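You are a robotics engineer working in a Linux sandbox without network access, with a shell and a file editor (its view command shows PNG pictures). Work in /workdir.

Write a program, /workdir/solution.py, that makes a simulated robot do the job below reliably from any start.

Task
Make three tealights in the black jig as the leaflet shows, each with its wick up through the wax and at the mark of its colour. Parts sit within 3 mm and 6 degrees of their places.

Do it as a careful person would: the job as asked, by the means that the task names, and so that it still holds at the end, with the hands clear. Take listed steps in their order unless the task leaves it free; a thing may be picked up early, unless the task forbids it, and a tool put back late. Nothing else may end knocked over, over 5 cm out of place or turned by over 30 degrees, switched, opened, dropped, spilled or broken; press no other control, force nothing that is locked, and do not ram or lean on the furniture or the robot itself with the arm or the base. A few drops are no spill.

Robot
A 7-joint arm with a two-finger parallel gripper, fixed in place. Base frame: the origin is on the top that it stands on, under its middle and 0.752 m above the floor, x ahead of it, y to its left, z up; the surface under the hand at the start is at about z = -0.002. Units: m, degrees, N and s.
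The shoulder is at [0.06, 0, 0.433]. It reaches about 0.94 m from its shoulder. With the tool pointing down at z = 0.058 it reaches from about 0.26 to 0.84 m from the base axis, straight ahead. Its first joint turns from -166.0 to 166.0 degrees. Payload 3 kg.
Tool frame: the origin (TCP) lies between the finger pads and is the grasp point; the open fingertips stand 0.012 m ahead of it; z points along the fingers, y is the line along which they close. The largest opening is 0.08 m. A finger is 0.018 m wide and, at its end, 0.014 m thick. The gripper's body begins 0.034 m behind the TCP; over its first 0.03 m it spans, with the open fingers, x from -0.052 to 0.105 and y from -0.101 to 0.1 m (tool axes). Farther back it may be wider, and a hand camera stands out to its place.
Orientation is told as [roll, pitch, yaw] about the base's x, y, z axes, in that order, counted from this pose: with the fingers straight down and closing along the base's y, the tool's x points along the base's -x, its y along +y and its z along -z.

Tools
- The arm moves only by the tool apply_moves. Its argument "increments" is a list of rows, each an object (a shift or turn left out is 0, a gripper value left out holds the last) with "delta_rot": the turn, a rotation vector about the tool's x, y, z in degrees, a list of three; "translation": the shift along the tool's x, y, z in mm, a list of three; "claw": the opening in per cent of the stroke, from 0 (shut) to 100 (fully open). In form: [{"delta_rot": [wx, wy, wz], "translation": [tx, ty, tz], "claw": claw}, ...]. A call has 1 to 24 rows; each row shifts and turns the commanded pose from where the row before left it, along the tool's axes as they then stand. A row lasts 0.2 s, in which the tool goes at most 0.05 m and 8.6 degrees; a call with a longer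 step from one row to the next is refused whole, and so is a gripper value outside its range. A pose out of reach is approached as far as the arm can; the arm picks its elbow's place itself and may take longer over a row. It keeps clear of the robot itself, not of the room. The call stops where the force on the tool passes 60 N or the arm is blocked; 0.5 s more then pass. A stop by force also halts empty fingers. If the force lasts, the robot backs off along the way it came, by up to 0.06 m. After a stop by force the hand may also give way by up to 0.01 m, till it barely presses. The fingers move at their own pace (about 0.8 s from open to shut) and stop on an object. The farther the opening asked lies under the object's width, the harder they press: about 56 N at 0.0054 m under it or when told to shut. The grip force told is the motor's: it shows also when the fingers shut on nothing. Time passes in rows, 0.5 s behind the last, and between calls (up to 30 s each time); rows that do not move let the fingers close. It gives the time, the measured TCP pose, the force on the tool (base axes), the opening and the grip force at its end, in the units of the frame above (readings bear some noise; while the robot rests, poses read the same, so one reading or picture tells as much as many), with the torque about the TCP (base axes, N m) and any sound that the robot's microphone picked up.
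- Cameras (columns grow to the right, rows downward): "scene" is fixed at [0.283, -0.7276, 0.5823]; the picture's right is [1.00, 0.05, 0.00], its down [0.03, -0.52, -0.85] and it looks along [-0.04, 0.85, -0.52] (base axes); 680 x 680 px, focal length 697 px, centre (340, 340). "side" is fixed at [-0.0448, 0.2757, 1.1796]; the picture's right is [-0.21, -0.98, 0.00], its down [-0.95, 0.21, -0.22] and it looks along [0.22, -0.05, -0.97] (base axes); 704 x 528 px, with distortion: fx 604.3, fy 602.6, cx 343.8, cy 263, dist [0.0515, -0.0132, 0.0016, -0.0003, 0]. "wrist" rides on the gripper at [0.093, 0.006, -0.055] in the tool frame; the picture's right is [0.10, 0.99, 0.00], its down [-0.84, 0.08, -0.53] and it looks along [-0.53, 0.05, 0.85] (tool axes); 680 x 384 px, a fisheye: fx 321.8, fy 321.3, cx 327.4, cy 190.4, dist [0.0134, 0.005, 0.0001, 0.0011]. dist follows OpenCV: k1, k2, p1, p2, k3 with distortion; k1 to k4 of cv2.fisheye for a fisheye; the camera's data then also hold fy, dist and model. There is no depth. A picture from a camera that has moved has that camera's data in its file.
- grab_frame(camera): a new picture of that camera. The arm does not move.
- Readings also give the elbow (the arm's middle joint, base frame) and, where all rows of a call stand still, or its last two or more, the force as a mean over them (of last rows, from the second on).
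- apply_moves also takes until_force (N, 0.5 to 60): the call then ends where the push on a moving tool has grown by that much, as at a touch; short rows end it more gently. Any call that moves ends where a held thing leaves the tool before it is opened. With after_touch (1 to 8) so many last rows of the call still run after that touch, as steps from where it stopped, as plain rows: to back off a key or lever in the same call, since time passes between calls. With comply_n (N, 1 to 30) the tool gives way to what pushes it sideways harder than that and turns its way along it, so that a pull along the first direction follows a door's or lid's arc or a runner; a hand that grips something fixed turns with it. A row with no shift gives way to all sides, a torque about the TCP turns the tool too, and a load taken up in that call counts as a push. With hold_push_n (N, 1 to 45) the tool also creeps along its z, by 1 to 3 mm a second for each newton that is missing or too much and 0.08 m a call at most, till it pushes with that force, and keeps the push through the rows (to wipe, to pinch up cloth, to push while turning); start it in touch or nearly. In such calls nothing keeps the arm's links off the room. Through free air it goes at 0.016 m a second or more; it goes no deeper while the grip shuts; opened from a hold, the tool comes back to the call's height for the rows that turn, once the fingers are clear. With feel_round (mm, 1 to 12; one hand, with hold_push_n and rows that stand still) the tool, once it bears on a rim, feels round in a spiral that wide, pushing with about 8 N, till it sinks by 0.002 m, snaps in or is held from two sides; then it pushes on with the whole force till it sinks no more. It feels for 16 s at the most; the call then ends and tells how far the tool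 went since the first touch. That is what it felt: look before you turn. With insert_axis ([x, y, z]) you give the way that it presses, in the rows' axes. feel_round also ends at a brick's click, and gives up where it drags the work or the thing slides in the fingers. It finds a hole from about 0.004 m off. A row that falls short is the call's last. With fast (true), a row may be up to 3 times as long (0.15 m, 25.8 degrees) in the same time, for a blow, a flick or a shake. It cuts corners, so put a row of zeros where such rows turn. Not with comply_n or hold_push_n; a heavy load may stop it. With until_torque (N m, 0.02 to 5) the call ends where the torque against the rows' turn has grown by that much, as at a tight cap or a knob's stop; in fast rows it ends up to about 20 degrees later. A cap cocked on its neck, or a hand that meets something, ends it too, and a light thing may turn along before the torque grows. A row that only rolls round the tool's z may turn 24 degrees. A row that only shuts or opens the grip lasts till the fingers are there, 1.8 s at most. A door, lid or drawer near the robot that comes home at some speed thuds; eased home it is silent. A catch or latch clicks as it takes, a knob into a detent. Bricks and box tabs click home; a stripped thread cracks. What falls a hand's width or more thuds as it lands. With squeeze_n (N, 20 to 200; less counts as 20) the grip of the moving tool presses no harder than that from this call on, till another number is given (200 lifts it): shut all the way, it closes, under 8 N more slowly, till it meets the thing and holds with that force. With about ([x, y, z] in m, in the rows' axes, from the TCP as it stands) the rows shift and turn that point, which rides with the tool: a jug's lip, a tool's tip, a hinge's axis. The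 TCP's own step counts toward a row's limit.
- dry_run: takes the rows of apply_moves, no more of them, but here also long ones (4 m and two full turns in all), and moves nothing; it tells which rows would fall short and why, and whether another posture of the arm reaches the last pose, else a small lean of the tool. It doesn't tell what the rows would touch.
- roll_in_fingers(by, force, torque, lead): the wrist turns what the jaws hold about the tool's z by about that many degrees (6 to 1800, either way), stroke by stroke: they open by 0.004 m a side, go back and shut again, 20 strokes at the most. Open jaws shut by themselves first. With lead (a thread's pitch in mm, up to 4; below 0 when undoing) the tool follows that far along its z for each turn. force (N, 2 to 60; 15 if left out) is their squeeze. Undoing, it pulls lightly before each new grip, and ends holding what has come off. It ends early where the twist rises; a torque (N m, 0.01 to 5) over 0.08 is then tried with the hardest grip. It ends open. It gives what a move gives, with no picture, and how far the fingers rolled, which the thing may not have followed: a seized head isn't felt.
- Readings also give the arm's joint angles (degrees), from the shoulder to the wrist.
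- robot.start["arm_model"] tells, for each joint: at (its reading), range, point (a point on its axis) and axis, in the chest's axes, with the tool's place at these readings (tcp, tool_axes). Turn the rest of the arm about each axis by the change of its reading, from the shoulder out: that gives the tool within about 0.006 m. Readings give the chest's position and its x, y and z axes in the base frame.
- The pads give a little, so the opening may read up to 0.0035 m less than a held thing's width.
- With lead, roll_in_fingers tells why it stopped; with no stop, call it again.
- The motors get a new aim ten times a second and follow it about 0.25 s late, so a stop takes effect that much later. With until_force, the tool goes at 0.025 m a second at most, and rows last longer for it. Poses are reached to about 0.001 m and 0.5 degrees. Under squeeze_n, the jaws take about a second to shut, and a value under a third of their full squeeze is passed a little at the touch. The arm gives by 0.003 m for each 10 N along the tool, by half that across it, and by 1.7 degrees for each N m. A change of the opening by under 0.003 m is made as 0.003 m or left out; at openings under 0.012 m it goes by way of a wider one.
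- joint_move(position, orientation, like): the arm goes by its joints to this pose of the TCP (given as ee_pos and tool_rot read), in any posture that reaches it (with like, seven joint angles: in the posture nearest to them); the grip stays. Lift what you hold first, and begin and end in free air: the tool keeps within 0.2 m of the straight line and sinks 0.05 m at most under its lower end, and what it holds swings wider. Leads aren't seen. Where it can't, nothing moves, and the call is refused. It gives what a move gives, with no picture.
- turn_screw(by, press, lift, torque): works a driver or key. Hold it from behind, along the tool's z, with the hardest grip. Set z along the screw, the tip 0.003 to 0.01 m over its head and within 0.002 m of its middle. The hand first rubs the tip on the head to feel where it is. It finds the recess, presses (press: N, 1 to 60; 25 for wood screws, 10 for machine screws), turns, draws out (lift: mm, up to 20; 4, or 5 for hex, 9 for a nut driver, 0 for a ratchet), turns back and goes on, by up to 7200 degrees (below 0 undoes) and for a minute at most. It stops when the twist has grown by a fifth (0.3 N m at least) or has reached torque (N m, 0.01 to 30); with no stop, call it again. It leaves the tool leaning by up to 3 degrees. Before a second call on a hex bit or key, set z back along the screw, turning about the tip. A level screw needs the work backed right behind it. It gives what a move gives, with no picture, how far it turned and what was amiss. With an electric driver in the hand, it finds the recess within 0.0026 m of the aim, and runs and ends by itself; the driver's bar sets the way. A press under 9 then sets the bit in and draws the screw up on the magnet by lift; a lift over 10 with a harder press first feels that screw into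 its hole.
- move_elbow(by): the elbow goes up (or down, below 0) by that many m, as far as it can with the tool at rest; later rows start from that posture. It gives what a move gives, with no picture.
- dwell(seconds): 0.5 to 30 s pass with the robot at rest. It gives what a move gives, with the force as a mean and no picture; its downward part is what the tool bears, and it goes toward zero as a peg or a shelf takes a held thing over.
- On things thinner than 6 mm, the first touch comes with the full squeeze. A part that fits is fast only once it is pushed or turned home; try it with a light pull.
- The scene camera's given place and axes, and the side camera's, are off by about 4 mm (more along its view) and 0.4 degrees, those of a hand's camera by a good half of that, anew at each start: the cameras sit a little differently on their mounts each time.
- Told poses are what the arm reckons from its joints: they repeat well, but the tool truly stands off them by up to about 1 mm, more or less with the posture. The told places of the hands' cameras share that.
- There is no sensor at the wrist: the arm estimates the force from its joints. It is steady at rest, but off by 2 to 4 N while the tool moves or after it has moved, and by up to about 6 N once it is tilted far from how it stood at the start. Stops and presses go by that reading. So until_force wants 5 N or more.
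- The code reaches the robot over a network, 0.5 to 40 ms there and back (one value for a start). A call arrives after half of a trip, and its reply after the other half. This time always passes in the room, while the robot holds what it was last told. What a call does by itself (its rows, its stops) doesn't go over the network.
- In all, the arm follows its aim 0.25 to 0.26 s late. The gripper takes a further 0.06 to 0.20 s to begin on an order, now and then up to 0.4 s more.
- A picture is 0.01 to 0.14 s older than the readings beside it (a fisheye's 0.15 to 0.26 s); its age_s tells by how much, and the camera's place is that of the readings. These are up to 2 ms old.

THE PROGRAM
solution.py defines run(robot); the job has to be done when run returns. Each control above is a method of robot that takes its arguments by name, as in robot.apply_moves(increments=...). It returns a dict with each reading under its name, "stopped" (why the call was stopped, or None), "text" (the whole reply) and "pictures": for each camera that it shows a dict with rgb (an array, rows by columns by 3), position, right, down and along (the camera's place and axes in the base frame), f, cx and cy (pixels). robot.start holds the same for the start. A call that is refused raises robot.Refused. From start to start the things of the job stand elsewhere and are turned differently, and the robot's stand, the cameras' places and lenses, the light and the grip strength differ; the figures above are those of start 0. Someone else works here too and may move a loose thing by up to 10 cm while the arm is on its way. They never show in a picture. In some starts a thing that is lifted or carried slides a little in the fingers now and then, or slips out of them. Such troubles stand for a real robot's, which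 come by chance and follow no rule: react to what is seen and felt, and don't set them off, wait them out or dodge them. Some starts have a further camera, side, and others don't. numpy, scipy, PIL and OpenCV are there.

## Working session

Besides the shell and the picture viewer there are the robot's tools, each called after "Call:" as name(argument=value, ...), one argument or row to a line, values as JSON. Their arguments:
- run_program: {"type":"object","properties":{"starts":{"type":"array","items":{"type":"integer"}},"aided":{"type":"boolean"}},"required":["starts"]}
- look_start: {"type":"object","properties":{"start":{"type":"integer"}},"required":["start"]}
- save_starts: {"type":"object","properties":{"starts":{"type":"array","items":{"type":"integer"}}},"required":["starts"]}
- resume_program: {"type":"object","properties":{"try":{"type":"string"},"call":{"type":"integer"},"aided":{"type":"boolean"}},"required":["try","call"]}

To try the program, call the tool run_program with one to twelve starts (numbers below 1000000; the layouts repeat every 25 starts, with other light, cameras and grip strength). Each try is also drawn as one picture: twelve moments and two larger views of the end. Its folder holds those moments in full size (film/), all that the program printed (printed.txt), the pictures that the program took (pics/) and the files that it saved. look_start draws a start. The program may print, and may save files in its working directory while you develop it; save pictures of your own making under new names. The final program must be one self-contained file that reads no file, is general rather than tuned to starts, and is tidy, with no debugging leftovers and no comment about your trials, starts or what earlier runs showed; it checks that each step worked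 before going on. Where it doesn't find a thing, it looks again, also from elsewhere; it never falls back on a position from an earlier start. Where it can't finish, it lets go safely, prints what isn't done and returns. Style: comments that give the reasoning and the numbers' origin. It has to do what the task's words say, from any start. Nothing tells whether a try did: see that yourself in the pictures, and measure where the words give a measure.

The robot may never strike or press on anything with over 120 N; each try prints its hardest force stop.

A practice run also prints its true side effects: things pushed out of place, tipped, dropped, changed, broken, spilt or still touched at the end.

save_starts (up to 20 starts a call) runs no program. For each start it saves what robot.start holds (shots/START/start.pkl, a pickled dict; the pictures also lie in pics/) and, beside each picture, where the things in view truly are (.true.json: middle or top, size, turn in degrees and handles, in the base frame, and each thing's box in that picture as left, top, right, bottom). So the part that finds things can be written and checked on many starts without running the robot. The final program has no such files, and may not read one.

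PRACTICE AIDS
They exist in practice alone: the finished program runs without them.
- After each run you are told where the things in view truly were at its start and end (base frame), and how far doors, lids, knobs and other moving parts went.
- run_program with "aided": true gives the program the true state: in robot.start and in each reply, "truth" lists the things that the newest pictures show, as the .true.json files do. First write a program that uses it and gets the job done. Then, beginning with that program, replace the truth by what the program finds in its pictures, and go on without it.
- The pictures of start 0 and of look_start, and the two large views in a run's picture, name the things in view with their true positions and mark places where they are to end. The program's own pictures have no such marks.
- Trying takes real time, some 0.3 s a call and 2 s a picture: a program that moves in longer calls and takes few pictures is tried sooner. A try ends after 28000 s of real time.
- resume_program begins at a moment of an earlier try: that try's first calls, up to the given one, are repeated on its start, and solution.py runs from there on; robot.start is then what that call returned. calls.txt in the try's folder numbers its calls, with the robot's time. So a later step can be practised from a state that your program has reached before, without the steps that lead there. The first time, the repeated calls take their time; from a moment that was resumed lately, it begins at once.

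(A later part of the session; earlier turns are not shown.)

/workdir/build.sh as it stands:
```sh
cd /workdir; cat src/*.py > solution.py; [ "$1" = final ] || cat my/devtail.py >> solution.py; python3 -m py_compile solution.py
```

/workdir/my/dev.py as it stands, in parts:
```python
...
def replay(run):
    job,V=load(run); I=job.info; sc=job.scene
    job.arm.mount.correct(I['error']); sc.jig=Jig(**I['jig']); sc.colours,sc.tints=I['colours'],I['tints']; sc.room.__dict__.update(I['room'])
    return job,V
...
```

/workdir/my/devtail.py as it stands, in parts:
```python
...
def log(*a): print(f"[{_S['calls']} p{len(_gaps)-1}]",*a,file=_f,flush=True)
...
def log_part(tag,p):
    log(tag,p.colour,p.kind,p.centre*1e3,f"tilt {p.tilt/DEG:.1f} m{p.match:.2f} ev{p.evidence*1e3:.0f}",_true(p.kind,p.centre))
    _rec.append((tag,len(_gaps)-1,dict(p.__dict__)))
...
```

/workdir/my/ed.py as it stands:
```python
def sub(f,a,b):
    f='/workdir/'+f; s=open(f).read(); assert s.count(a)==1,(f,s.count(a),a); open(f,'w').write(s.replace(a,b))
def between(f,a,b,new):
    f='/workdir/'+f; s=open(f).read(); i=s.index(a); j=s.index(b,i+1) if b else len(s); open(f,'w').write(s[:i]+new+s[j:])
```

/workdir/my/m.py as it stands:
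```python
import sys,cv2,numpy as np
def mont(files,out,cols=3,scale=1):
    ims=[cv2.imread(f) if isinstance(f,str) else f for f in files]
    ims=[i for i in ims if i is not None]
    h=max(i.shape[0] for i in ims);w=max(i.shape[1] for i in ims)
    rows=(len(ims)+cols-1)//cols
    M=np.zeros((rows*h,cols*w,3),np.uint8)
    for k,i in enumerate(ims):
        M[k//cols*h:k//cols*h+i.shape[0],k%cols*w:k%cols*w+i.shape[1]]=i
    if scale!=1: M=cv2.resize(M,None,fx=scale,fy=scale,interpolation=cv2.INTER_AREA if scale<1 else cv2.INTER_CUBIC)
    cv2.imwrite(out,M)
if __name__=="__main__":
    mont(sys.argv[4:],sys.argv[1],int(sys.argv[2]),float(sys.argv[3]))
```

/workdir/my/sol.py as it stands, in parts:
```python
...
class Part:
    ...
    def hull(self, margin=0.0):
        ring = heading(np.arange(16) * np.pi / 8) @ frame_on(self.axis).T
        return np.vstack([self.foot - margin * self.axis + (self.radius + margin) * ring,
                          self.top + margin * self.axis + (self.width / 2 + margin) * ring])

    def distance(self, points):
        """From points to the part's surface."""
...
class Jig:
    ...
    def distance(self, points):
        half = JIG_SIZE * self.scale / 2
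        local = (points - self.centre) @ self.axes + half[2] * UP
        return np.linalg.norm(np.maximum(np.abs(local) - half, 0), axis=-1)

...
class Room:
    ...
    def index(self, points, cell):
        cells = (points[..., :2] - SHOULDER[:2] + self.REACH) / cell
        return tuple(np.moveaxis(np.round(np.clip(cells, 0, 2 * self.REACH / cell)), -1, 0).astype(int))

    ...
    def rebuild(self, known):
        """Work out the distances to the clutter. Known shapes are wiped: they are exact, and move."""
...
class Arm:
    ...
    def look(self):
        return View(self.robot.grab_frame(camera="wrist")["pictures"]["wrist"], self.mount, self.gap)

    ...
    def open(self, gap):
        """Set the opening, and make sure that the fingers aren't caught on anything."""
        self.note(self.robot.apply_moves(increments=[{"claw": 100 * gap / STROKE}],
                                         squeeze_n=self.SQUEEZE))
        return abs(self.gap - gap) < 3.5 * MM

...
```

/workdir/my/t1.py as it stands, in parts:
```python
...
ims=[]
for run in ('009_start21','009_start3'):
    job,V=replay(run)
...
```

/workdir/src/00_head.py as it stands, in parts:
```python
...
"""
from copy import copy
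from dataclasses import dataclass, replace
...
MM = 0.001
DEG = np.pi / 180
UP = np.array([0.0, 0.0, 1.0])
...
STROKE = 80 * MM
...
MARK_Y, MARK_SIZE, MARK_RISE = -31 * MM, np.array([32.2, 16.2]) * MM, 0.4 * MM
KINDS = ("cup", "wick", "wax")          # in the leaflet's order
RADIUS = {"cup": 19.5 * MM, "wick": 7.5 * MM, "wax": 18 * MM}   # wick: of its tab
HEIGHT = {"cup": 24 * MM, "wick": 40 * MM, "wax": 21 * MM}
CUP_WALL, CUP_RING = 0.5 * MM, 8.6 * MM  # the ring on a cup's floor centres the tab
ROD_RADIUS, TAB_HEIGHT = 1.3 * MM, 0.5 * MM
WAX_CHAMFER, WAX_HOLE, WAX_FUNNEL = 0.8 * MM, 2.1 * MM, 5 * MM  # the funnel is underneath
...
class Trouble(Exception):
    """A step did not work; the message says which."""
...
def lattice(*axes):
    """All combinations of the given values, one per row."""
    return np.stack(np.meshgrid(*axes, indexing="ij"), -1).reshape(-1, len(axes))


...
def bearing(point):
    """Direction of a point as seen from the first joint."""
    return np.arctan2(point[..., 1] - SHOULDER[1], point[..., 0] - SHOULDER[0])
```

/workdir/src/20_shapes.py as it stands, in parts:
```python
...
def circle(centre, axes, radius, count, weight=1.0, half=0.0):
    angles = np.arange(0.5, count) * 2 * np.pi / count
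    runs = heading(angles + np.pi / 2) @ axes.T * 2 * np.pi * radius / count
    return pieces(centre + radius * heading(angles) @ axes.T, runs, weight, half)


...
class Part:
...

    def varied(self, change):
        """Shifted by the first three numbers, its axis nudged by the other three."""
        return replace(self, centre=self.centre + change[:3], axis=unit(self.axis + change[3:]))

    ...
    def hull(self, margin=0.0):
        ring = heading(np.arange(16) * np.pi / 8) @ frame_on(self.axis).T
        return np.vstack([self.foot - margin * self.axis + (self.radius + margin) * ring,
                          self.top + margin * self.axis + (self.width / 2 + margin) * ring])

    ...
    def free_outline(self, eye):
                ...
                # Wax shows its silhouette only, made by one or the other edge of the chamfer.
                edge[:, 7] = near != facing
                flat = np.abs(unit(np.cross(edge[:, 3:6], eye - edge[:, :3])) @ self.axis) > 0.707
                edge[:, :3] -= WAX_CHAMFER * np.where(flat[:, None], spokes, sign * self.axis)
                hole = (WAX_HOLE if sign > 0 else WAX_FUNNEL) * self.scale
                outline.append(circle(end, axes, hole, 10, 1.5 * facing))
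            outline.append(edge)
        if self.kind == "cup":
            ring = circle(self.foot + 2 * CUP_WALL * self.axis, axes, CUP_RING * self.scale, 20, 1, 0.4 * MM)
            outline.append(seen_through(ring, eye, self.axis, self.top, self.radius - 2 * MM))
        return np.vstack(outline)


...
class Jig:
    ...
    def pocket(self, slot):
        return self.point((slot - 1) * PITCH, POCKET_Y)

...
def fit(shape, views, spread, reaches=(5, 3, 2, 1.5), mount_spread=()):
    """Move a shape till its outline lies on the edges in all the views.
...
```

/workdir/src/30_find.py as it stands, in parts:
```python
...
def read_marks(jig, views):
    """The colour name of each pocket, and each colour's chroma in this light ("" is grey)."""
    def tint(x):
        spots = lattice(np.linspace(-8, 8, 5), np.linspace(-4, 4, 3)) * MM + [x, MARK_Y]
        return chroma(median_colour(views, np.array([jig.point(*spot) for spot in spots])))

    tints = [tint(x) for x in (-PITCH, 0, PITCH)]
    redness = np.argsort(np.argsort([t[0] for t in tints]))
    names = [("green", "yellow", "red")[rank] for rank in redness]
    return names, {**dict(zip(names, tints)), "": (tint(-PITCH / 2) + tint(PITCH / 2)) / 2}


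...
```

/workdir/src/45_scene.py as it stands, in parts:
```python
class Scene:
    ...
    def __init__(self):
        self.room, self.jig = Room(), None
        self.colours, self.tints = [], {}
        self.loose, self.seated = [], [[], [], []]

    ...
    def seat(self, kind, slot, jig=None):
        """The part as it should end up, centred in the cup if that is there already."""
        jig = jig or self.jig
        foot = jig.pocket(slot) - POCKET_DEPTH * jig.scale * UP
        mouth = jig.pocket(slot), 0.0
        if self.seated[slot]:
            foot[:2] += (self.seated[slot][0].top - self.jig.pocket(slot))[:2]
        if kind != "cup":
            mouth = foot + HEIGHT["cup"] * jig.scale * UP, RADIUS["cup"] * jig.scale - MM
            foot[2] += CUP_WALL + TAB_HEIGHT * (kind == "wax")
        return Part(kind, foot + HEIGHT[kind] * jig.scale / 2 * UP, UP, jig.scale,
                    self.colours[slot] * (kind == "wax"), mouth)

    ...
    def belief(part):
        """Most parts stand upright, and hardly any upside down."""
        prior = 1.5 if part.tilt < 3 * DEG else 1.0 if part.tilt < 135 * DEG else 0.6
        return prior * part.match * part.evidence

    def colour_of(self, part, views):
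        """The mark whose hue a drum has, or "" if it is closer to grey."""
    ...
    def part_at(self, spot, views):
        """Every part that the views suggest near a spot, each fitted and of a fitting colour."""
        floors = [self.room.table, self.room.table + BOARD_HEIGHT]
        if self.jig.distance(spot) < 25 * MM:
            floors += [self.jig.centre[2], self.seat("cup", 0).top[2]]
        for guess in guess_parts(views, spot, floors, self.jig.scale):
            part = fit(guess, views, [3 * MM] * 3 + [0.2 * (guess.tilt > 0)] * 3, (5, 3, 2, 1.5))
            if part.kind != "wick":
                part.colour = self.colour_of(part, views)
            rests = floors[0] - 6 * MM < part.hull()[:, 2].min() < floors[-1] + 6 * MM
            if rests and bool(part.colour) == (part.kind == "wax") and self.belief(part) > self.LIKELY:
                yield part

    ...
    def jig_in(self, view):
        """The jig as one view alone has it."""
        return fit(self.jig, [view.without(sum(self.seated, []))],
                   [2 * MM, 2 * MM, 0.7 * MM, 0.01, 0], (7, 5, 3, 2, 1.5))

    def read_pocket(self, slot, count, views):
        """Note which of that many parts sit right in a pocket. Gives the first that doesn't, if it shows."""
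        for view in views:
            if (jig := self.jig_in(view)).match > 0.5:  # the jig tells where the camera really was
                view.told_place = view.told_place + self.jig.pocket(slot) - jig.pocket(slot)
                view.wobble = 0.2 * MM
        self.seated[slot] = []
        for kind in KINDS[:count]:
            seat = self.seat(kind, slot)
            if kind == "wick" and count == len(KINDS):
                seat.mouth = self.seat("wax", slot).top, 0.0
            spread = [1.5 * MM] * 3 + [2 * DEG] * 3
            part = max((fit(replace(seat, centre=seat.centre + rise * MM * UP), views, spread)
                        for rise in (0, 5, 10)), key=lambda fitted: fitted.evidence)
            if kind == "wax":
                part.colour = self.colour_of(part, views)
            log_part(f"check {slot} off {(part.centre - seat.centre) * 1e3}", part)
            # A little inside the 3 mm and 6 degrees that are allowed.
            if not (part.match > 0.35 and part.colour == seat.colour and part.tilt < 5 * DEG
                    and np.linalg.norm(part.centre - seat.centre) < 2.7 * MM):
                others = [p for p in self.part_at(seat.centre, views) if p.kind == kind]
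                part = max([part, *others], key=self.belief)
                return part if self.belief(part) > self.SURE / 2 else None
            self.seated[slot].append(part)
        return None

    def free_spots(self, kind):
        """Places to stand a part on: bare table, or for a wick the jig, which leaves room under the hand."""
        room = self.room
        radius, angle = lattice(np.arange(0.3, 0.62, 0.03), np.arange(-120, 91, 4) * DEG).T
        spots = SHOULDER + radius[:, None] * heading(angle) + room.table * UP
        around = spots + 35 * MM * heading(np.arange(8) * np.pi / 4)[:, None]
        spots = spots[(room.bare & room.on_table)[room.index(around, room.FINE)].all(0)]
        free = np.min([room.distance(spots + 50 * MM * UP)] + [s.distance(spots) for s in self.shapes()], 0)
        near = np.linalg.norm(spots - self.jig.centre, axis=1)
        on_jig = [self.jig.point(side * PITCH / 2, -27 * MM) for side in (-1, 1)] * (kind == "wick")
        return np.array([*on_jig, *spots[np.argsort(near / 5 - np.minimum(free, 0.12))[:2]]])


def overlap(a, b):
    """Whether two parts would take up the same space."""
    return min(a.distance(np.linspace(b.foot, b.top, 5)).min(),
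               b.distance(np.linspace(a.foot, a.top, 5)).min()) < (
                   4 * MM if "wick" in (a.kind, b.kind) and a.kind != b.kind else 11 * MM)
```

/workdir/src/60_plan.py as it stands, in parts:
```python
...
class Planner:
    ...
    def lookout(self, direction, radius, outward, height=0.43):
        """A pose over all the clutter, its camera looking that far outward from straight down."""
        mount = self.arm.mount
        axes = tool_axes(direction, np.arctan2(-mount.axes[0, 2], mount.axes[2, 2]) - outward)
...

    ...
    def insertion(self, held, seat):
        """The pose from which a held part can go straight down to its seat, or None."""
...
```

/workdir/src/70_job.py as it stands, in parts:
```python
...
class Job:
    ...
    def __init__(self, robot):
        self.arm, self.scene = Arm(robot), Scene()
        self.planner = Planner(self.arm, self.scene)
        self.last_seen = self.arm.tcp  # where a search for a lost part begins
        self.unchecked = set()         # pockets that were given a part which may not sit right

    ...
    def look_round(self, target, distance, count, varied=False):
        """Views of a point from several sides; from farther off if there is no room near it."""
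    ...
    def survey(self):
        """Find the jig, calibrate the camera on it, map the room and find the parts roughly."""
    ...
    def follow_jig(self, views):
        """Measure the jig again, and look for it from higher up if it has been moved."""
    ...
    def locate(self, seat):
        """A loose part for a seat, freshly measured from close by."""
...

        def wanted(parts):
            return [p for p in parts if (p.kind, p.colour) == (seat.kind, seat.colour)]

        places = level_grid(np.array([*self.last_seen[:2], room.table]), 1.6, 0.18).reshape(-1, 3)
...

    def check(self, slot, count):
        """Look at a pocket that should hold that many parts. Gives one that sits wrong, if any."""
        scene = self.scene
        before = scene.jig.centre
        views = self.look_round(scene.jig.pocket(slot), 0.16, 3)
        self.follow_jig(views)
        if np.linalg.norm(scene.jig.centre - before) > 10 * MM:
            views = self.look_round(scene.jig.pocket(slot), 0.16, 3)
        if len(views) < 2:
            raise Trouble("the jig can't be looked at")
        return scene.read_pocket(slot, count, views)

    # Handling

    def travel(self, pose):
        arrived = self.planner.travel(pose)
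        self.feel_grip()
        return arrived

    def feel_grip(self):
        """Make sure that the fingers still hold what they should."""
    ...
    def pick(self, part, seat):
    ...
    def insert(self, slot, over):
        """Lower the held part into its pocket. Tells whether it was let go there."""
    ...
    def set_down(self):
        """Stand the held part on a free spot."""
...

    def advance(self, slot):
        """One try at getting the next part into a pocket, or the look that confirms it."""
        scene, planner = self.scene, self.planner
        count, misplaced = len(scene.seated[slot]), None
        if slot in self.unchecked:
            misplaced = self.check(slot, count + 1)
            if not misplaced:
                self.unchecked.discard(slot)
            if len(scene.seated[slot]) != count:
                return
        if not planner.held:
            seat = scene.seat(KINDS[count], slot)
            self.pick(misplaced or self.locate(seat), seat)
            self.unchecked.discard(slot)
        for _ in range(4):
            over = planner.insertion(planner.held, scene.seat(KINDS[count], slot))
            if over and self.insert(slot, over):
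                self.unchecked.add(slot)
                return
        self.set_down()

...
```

```bash
cd /workdir && python3 - <<'E'
import sys; sys.path.insert(0,'my')
from ed import *
sub('src/00_head.py','CUP_WALL, CUP_RING = 0.5 * MM, 8.6 * MM ','CUP_FLOOR, CUP_RING = 1 * MM, 8.6 * MM ')
sub('src/00_head.py','1.3 * MM, 0.5 * MM','1.3 * MM, 1 * MM')
sub('src/20_shapes.py','self.foot + 2 * CUP_WALL * self.axis','self.foot + 1.5 * CUP_FLOOR * self.axis')
sub('src/45_scene.py','CUP_WALL + TAB','CUP_FLOOR + TAB')
sub('src/20_shapes.py','''            return np.vstack([
                circle(self.foot + TAB_HEIGHT / 2 * self.axis, axes, self.radius, 20),''','''            return np.vstack([  # in a cup the tab doesn't show: it is steel on steel
                circle(self.foot + TAB_HEIGHT / 2 * self.axis, axes, self.radius, 20, not self.mouth),''')
between('src/45_scene.py','    def read_pocket','    def free_spots','''    def read_pocket(self, slot, count, views):
        """Note which of that many parts sit right in a pocket. Gives one that has to come out, if any."""
        for view in views:
            if (jig := self.jig_in(view)).match > 0.5:  # the jig tells where the camera really was
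                view.told_place = view.told_place + self.jig.pocket(slot) - jig.pocket(slot)
                view.wobble = 0.2 * MM
        stack = self.seated[slot] = []
        wrong = None
        for level, kind in enumerate(KINDS[:count]):
            seat = self.seat(kind, slot)
            if kind == "wick" and count == len(KINDS):
                seat.mouth = self.seat("wax", slot).top, 0.0
            shifts = np.array([[0, 0, 0], [0, 0, 5], [0, 0, 10], *lattice([-2, 2], [-2, 2], [0])]) * MM
            part = max((fit(replace(seat, centre=seat.centre + shift), views, [1.5 * MM] * 3 + [2 * DEG] * 3)
                        for shift in shifts), key=lambda fitted: fitted.evidence)
            if kind == "wax":
                part.colour = self.colour_of(part, views)
            log_part(f"check {slot} off {(part.centre - seat.centre) * 1e3}", part)
            # 3 mm and 6 degrees are allowed. A part under another one has passed this before, and
            # now shows too little of itself for more than a rough look.
            error = max(np.linalg.norm(part.centre - seat.centre) / (2.8 * MM), part.tilt / (5.5 * DEG))
            right = part.match > 0.35 and part.colour == seat.colour and error < 1 + (level < count - 1)
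            if right and len(stack) == level:
                stack.append(part)
                continue
            others = [p for p in self.part_at(seat.centre, views) if p.kind == kind
                      and not any(overlap(p, q) for q in sum(self.seated, []) if q.kind == kind)]
            part = max([part, *others], key=self.belief)
            if right or self.belief(part) > self.SURE / 2:
                wrong = part
        return wrong

''')
between('src/70_job.py','    def advance',None,'''    def check(self, slot):
        """Look into a pocket till it is known what sits there, and take out what sits wrong."""
        scene = self.scene
        while slot in self.unchecked:
            before = scene.jig.centre
            views = self.look_round(scene.jig.pocket(slot), 0.16, 3)
            self.follow_jig(views)
            if len(views) < 2 or np.linalg.norm(scene.jig.centre - before) > 10 * MM:
                raise Trouble("the pocket wasn't in view")
            wrong = scene.read_pocket(slot, self.unchecked[slot], views)
            if not wrong:
                del self.unchecked[slot]
            elif self.planner.held:
                self.set_down()
            else:
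                self.pick(wrong, scene.seat(wrong.kind, slot))
                self.unchecked[slot] = KINDS.index(wrong.kind)

    def advance(self, slot):
        """One try at getting the next part into a pocket."""
        scene, planner = self.scene, self.planner
        count = len(scene.seated[slot])
        seat = scene.seat(KINDS[count], slot)
        if planner.held and not planner.held.suits(seat):
            self.set_down()
        if not planner.held:
            self.pick(self.locate(seat), seat)
        for _ in range(4):
            over = planner.insertion(planner.held, seat)
            if over and self.insert(slot, over):
                self.unchecked[slot] = count + 1
                return
        self.unchecked[slot] = count + 1  # something may be in the way
        self.set_down()

    def work(self):
        """Fill the pockets evenly, which is the leaflet's order, and look them over at the end."""
        self.survey()
        seated, tries, looked_over = self.scene.seated, Counter(), False
        while True:
            todo = [slot for slot in range(3) if (len(seated[slot]) < len(KINDS) or slot in self.unchecked)
                    and tries[slot, len(seated[slot])] < self.TRIES]
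            if not todo:
                if looked_over:
                    return
                self.unchecked, looked_over = {slot: len(seated[slot]) for slot in range(3)}, True
                continue
            slot = min(todo, key=lambda slot: (slot not in self.unchecked, len(seated[slot])))
            tries[slot, len(seated[slot])] += 1
            try:
                if slot not in self.unchecked:
                    log("== advance", KINDS[len(seated[slot])], slot)
                    looked_over = False
                    self.advance(slot)
                self.check(slot)
            except Trouble as trouble:
                log("TROUBLE", trouble)
                print(f"Pocket {slot + 1}: {trouble}.")

    def withdraw(self):
        """Put down what is still held, and take the open hand well away from the work."""
        if self.planner.held:
            self.set_down()
        if self.scene.jig:
            self.travel(self.planner.lookout(bearing(self.scene.jig.centre), 0.3, 20 * DEG))
        self.arm.open(STROKE)

    def report(self):
        scene = self.scene
        missing = [f"the {kind} of the {colour} tealight"
                   for colour, stack in zip(scene.colours, scene.seated) for kind in KINDS[len(stack):]]
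        print("Not done: " + ", ".join(missing) + "." if missing else "All three tealights are made.")


def run(robot):
    job = Job(robot)
    for step in (job.work, job.withdraw):
        try:
            step()
        except (Trouble, robot.Refused) as trouble:
            print(f"Stopped: {trouble}.")
    job.report()
''')
between('src/70_job.py','    def check(self, slot, count)','    # Handling','')
sub('src/70_job.py','self.unchecked = set()         # pockets that were given a part which may not sit right','self.unchecked = {}            # pockets to look into, and how many parts they may hold')
sub('src/70_job.py','''        def wanted(parts):
            return [p for p in parts if (p.kind, p.colour) == (seat.kind, seat.colour)]
''','''        def wanted(parts):
            return [part for part in parts if part.suits(seat)]
''')
sub('src/20_shapes.py','''    def varied(self, change):
        """Shifted by the first''','''    def suits(self, seat):
        return (self.kind, self.colour) == (seat.kind, seat.colour)

    def varied(self, change):
        """Shifted by the first''')
sub('src/00_head.py','from copy import copy','from collections import Counter\nfrom copy import copy')
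sub('src/45_scene.py','self.colours, self.tints = [], {}','self.colours, self.tints = COLOURS, {}')
sub('src/30_find.py','[("green", "yellow", "red")[rank] for rank in redness]','[COLOURS[rank] for rank in redness]')
sub('src/00_head.py','''KINDS = (''','''COLOURS = ("green", "yellow", "red")    # from the least red to the reddest
KINDS = (''')
E
sh my/lg.sh 009_start3 'check' | cut -c1-170; cd my; cat > t2.py <<'E'
from dev import *
def lp(tag,p): print('   ',tag,p.kind,f'tilt {p.tilt/DEG:.1f} m{p.match:.2f} ev{p.evidence*1e3:.0f}')
sol.log_part=lp; np.set_printoptions(precision=1)
for run in ('009_start21','009_start3'):
    job,V=replay(run); sc=job.scene; sc.room.rebuild([sc.jig])
    done=set()
    for tag,n,d in job.info['rec']:
        if tag.startswith('check') and n not in done:
            done.add(n); slot=int(tag[6]); cnt=sum(1 for r in job.info['rec'] if r[1]==n and r[0].startswith('check'))
            if n>=119 and run.endswith('21'): cnt=3
            print(run,n,slot,cnt); sc.seated=[[],[],[]]
            w=sc.read_pocket(slot,min(cnt+1,3),V[n-2:n+1]); 
            if w: lp('WRONG',w)
E
python3 t2.py | grep -v cup
```

```text
[117 p44] check 0 off [-0.2 0.5 0.5] cup [556.8 150.3 22.9] tilt 0.3 m0.91 ev78 ERR [-0.2 1.3 -0.1] tt 0
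[151 p54] check 1 off [0.2 0.4 0.7] cup [491.1 158. 23.4] tilt 0.8 m0.87 ev75 ERR [0.1 -0. 0.4] tt 0
[202 p71] check 2 off [0.5 0.1 0.4] cup [424.8 165.7 23.1] tilt 0.5 m0.93 ev81 ERR [-0.2 -0.3 0.1] tt 0
[239 p81] check 0 off [-0.2 0.5 0.6] cup [557.5 152.4 23.1] tilt 0.3 m0.92 ev80 ERR [-0.5 1.4 0.1] tt 0
[239 p81] check 0 off [-0.3 0.5 0.8] wick [557.2 152.9 31.4] tilt 2.8 m0.25 ev1 ERR [0.2 0.9 -1.6] tt 5
009_start21 42 0 1
    check 0 off [-1.9  2.1 -0.4] wick tilt 0.6 m0.03 ev-7
009_start21 52 1 1
    check 1 off [-1.8  0.1 10.7] wick tilt 1.7 m0.02 ev-7
009_start21 74 2 1
    check 2 off [-0.3 -0.5 -2.4] wick tilt 0.4 m0.01 ev-6
009_start21 84 0 2
    check 0 off [-0.2  1.1 -0.5] wick tilt 1.1 m0.61 ev8
    check 0 off [ 0.3 -0.2  5. ] wax tilt 4.1 m0.44 ev20
009_start21 94 1 2
    check 1 off [-0.8 -0.3  0.1] wick tilt 0.7 m0.59 ev8
    check 1 off [-0.2  0.2  4.8] wax tilt 0.9 m0.45 ev22
    WRONG wax tilt 0.9 m0.45 ev22
009_start21 109 2 2
    check 2 off [-1.3 -0.5 -0.3] wick tilt 0.7 m0.60 ev8
    check 2 off [0.8 0.4 3.7] wax tilt 1.3 m0.51 ev27
    WRONG wax tilt 1.3 m0.51 ev27
009_start21 119 0 3
    check 0 off [-0.1  0.4  1.3] wick tilt 0.6 m0.82 ev15
    check 0 off [0.  0.1 0.8] wax tilt 0.8 m0.72 ev47
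009_start21 129 1 3
    check 1 off [-0.5 -0.2  2.2] wick tilt 0.7 m0.76 ev13
    check 1 off [-0.4 -0.6  0.8] wax tilt 0.6 m0.79 ev54
009_start21 139 2 3
    check 2 off [-0.9 -0.1  2.5] wick tilt 0.5 m0.77 ev13
    check 2 off [-0.1  0.2  0.8] wax tilt 0.3 m0.73 ev49
009_start3 44 0 1
    check 0 off [3.1 2.8 0.2] wick tilt 0.8 m0.03 ev-6
009_start3 54 1 1
    check 1 off [-1.3 -0.1  9.6] wick tilt 0.7 m0.02 ev-5
009_start3 71 2 1
    check 2 off [ 3.5 -3.4 -1.1] wick tilt 1.1 m0.02 ev-6
009_start3 81 0 2
    check 0 off [-1.1  1.3  2. ] wick tilt 1.8 m0.40 ev4
    check 0 off [ 0.4 -0.4  4.2] wax tilt 3.4 m0.43 ev18
```

```bash
cd /workdir && python3 - <<'E'
import sys; sys.path.insert(0,'my')
from ed import *
between('src/45_scene.py','            right = part.match > 0.35','    def free_spots','''            there = part.match > 0.25 and bool(part.colour) == (kind == "wax")
            if there and len(stack) == level and part.suits(seat) and error < 1 + (level < count - 1):
                stack.append(part)
                continue
            others = [other for other in self.part_at(seat.centre, views)
                      if other.kind == kind and self.belief(other) > self.SURE / 2
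                      and other.distance(seat.centre) < 15 * MM]
            wrong = max(others + [part] * int(there), key=self.belief, default=wrong)
        return wrong

''')
E
cd my; cat > t2.py <<'E'
from dev import *
def lp(tag,p): print('   ',tag,p.kind,f'tilt {p.tilt/DEG:.1f} m{p.match:.2f} ev{p.evidence*1e3:.0f}')
sol.log_part=lp; np.set_printoptions(precision=1)
for run,L in (('009_start21',[(42,1),(52,2)]),('009_start3',[(44,1),(54,2)])):
    job,V=replay(run); sc=job.scene; sc.room.rebuild([sc.jig])
    for n,slot in L:
        t=time.time(); w=sc.read_pocket(slot,3,V[n-2:n+1]); print(time.time()-t)
        if w: lp('WRONG',w)
E
python3 t2.py; cd ..; sh build.sh
```

```text
    check 1 off [-1.1 -0.1  4.7] cup tilt 1.4 m0.13 ev-17
    check 1 off [-2.9  1.4 -0.6] wick tilt 0.7 m0.01 ev-5
    check 1 off [-4.  -1.9 -0.6] wax tilt 1.0 m0.20 ev-4
2.7498974800109863
    WRONG cup tilt 178.1 m0.49 ev38
    check 2 off [-0.1  1.7 10.6] cup tilt 3.8 m0.15 ev-14
    check 2 off [ 2.  -2.4 -0.1] wick tilt 0.2 m0.03 ev-4
    check 2 off [-0.9  2.  -0.2] wax tilt 0.4 m0.16 ev-5
2.4496285915374756
    check 1 off [ 2.6  1.4 -0.5] cup tilt 1.2 m0.27 ev-1
    check 1 off [ 2. -2.  0.] wick tilt 0.0 m0.00 ev-1
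    check 1 off [ 1.5  0.9 -3. ] wax tilt 2.1 m0.43 ev7
1.3531053066253662
    check 2 off [ 2.2 -2.4 -0.8] cup tilt 0.3 m0.17 ev-8
    check 2 off [ 3.2  2.1 -1. ] wick tilt 0.7 m0.00 ev-3
    check 2 off [ 3.1 -1.4 -0. ] wax tilt 0.2 m0.11 ev-7
2.4709208011627197
```

```bash
cd /workdir && python3 - <<'E'
import sys; sys.path.insert(0,'my')
from ed import *
sub('src/45_scene.py','''            there = part.match > 0.25 and bool''','''            there = part.match > (0.2 if kind == "wick" else 0.45) and bool''')
sub('src/45_scene.py','''            rests = floors[0] - 6 * MM < part.hull()[:, 2].min() < floors[-1] + 6 * MM
''','''            rests = (floors[0] - 6 * MM < part.hull()[:, 2].min() < floors[-1] + 6 * MM
                     and self.jig.distance(part.centre + 3 * MM * UP) > 0)  # not an empty pocket
''')
E
cd my; python3 t2.py | grep WRONG; cd ..; sh build.sh
```

```text
(no output)
```

Call:
run_program(
  starts=[21,3,12,14],
  aided=true,
)

```text
start 21: the program ran to its end; ended at 247 s after 192 calls; force stops 0; side effects: none; picture: runs/010_start21/film.png
truly, at the start (base frame, m): wicking jig middle [0.394, 0.358, 0.008], turned -28.0 degrees; steel candle cup middle [0.287, 0.549, 0.017], turned 92.0 degrees; waxed wick middle [0.221, 0.67, -0.001], turned 85.0 degrees; red wax blank middle [0.337, 0.227, 0.016], turned 56.0 degrees; steel candle cup middle [0.288, 0.247, 0.017], turned 20.0 degrees; waxed wick middle [0.365, 0.633, 0.026], turned 56.0 degrees; yellow wax blank middle [0.406, 0.727, 0.016], turned 32.0 degrees; steel candle cup middle [0.46, 0.719, 0.017], turned 155.0 degrees; waxed wick middle [0.446, 0.548, 0.026], turned 161.0 degrees; green wax blank middle [0.403, 0.174, 0.016], turned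 -141.0 degrees; mould half middle [0.142, 0.46, 0.048], turned 99.0 degrees; wax blank board middle [0.317, 0.122, 0.0], turned -101.0 degrees
truly, at the end (base frame, m): wicking jig middle [0.394, 0.358, 0.008], turned -28.0 degrees; steel candle cup middle [0.333, 0.399, 0.023], turned 61.0 degrees; waxed wick middle [0.221, 0.67, -0.001], turned 85.0 degrees; red wax blank middle [0.333, 0.399, 0.024], turned -4.0 degrees; steel candle cup middle [0.288, 0.247, 0.017], turned 20.0 degrees; waxed wick middle [0.333, 0.399, 0.032], turned 162.0 degrees; yellow wax blank middle [0.406, 0.727, 0.016], turned 32.0 degrees; steel candle cup middle [0.46, 0.719, 0.017], turned 155.0 degrees; waxed wick middle [0.446, 0.548, 0.026], turned 161.0 degrees; green wax blank middle [0.403, 0.174, 0.016], turned -141.0 degrees; cup and wick board middle [0.398, 0.646, 0.0], turned -103.0 degrees; mould half middle [0.142, 0.46, 0.048], turned 99.0 degrees; yellow t-shirt middle [0.637, 0.412, 0.04], its own corners (two of the hem, then the upper outer ends) [[0.545, 0.464, -0.004], [0.574, 0.443, -0.004], [0.536, 0.383, 0.025], [0.539, 0.397, -0.002]], the middle of its top edge [0.693, 0.384, 0.073], 12% lying open; mould half middle [0.17, 0.814, 0.048], turned -71.0 degrees; wax blank board middle [0.317, 0.122, 0.0], turned -101.0 degrees
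CRASH ne 1675, in _a
    return _adv(self,slot)
  File "solution.py", line 1558, in advance
    seat = scene.seat(KINDS[count], slot)
                      ~~~~~^^^^^^^
IndexError: tuple index out of range

start 3: the program ran to its end; ended at 374 s after 285 calls; force stops 0; side effects: none; picture: runs/010_start3/film.png
truly, at the start (base frame, m): wicking jig middle [0.493, 0.163, 0.01], turned 174.0 degrees; steel candle cup middle [0.309, -0.138, 0.02], turned 7.0 degrees; waxed wick middle [0.586, 0.453, 0.028], turned 113.0 degrees; red wax blank middle [0.621, 0.338, 0.019], turned -137.0 degrees; steel candle cup middle [0.28, -0.014, 0.02], turned -170.0 degrees; waxed wick middle [0.742, 0.287, 0.028], turned 116.0 degrees; yellow wax blank middle [0.68, 0.25, 0.019], turned -108.0 degrees; steel candle cup middle [0.319, -0.07, 0.02], turned 5.0 degrees; waxed wick middle [0.734, 0.245, 0.028], turned -121.0 degrees; green wax blank middle [0.69, 0.503, 0.019], turned 97.0 degrees; wax blank board middle [0.301, -0.091, 0.003], turned -136.0 degrees
truly, at the end (base frame, m): wicking jig middle [0.489, 0.167, 0.01], turned 175.0 degrees; steel candle cup middle [0.309, -0.138, 0.02], turned 7.0 degrees; waxed wick middle [0.586, 0.453, 0.028], turned 113.0 degrees; red wax blank middle [0.554, 0.152, 0.024], turned 59.0 degrees; waxed wick middle [0.742, 0.287, 0.028], turned 116.0 degrees; yellow wax blank middle [0.68, 0.25, 0.019], turned -108.0 degrees; steel candle cup middle [0.554, 0.152, 0.023], turned 57.0 degrees; waxed wick middle [0.554, 0.153, 0.032], turned 59.0 degrees; green wax blank middle [0.69, 0.503, 0.019], turned 97.0 degrees; cup and wick board middle [0.72, 0.377, 0.003], turned -142.0 degrees; yellow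 t-shirt middle [0.781, 0.019, 0.043], its own corners (two of the hem, then the upper outer ends) [[0.733, 0.114, -0.001], [0.745, 0.08, -0.001], [0.681, 0.051, 0.028], [0.691, 0.061, 0.001]], the middle of its top edge [0.812, -0.035, 0.076], 12% lying open
Pocket 1: the jig has been moved.
CRASH ne 1675, in _a
    return _adv(self,slot)
  File "solution.py", line 1558, in advance
    seat = scene.seat(KINDS[count], slot)
                      ~~~~~^^^^^^^
IndexError: tuple index out of range

start 12: the program ran to its end; ended at 276 s after 197 calls; force stops 0; side effects: none; picture: runs/010_start12/film.png
truly, at the start (base frame, m): wicking jig middle [0.321, 0.148, 0.011], turned 82.0 degrees; steel candle cup middle [0.194, 0.529, 0.022], turned 101.0 degrees; waxed wick middle [0.124, 0.382, 0.019], turned -112.0 degrees; red wax blank middle [0.433, -0.184, 0.021], turned -41.0 degrees; steel candle cup middle [0.234, 0.467, 0.022], turned -174.0 degrees; waxed wick middle [0.269, 0.386, 0.03], turned 55.0 degrees; yellow wax blank middle [0.249, -0.128, 0.021], turned 16.0 degrees; steel candle cup middle [0.363, 0.469, 0.022], turned -43.0 degrees; waxed wick middle [0.341, 0.374, 0.03], turned -83.0 degrees; green wax blank middle [0.443, -0.054, 0.021], turned -106.0 degrees; cup and wick board middle [0.281, 0.45, 0.004], turned -89.0 degrees; yellow t-shirt middle [0.563, 0.256, 0.044], its own corners (two of the hem, then the upper outer ends) [[0.463, 0.291, 0.0], [0.495, 0.275, 0.0], [0.469, 0.21, 0.029], [0.469, 0.224, 0.002]], the middle of its top edge [0.623, 0.238, 0.077], 12% lying open; mould half middle [0.533, 0.643, 0.045], turned -109.0 degrees; mould half middle [0.301, 0.712, 0.045], turned -102.0 degrees
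truly, at the end (base frame, m): wicking jig middle [0.321, 0.148, 0.011], turned 82.0 degrees; steel candle cup middle [0.194, 0.529, 0.022], turned 101.0 degrees; waxed wick middle [0.124, 0.382, 0.019], turned -112.0 degrees; red wax blank middle [0.304, 0.077, 0.027], turned 155.0 degrees; steel candle cup middle [0.304, 0.077, 0.026], turned -39.0 degrees; waxed wick middle [0.303, 0.076, 0.036], turned 25.0 degrees; yellow wax blank middle [0.249, -0.128, 0.021], turned 16.0 degrees; steel candle cup middle [0.363, 0.469, 0.022], turned -43.0 degrees; waxed wick middle [0.341, 0.374, 0.03], turned -83.0 degrees; green wax blank middle [0.443, -0.054, 0.021], turned -106.0 degrees; wax blank board middle [0.331, -0.123, 0.004], turned -91.0 degrees; tealight leaflet middle [0.589, -0.117, 0.131], turned -87.0 degrees; yellow t-shirt middle [0.563, 0.256, 0.044], its own corners (two of the hem, then the upper outer ends) [[0.463, 0.291, 0.0], [0.495, 0.275, 0.0], [0.469, 0.21, 0.029], [0.469, 0.224, 0.002]], the middle of its top edge [0.623, 0.238, 0.077], 12% lying open
CRASH ne 1675, in _a
    return _adv(self,slot)
  File "solution.py", line 1558, in advance
    seat = scene.seat(KINDS[count], slot)
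                      ~~~~~^^^^^^^
IndexError: tuple index out of range

start 14: the program ran to its end; ended at 265 s after 202 calls; force stops 0; side effects: none; picture: runs/010_start14/film.png
truly, at the start (base frame, m): wicking jig middle [0.258, 0.126, 0.007], turned 154.0 degrees; steel candle cup middle [0.264, 0.36, 0.017], turned -9.0 degrees; waxed wick middle [0.188, 0.371, 0.014], turned -87.0 degrees; red wax blank middle [0.434, 0.5, 0.016], turned -55.0 degrees; steel candle cup middle [0.171, -0.204, 0.017], turned -97.0 degrees; waxed wick middle [0.382, 0.436, 0.026], turned 127.0 degrees; yellow wax blank middle [0.26, -0.097, 0.016], turned -17.0 degrees; steel candle cup middle [0.338, -0.213, 0.017], turned -49.0 degrees; waxed wick middle [0.416, 0.309, 0.026], turned -142.0 degrees; green wax blank middle [0.339, 0.463, 0.016], turned -2.0 degrees; cup and wick board middle [0.34, 0.406, -0.001], turned -91.0 degrees; mould half middle [0.627, 0.356, 0.044], turned 46.0 degrees; mould half middle [0.068, 0.554, 0.044], turned 61.0 degrees; yellow t-shirt middle [0.58, 0.133, 0.039], its own corners (two of the hem, then the upper outer ends) [[0.487, 0.186, -0.005], [0.516, 0.165, -0.005], [0.479, 0.105, 0.024], [0.482, 0.119, -0.003]], the middle of its top edge [0.635, 0.105, 0.072], 12% lying open
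truly, at the end (base frame, m): wicking jig middle [0.258, 0.126, 0.007], turned 154.0 degrees; steel candle cup middle [0.264, 0.36, 0.017], turned -9.0 degrees; waxed wick middle [0.188, 0.371, 0.014], turned -87.0 degrees; red wax blank middle [0.32, 0.087, 0.023], turned -100.0 degrees; steel candle cup middle [0.32, 0.087, 0.022], turned 68.0 degrees; waxed wick middle [0.382, 0.436, 0.026], turned 127.0 degrees; yellow wax blank middle [0.26, -0.097, 0.016], turned -17.0 degrees; steel candle cup middle [0.338, -0.213, 0.017], turned -49.0 degrees; waxed wick middle [0.32, 0.088, 0.032], turned 83.0 degrees; green wax blank middle [0.339, 0.463, 0.016], turned -2.0 degrees; cup and wick board middle [0.34, 0.406, -0.001], turned -91.0 degrees; yellow t-shirt middle [0.58, 0.133, 0.039], its own corners (two of the hem, then the upper outer ends) [[0.487, 0.186, -0.005], [0.516, 0.165, -0.005], [0.479, 0.105, 0.024], [0.482, 0.119, -0.003]], the middle of its top edge [0.635, 0.105, 0.072], 12% lying open; wax blank board middle [0.268, -0.21, -0.001], turned -107.0 degrees; mould half middle [0.627, 0.356, 0.044], turned 46.0 degrees
CRASH ne 1675, in _a
    return _adv(self,slot)
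  File "solution.py", line 1558, in advance
    seat = scene.seat(KINDS[count], slot)
                      ~~~~~^^^^^^^
IndexError: tuple index out of range
```

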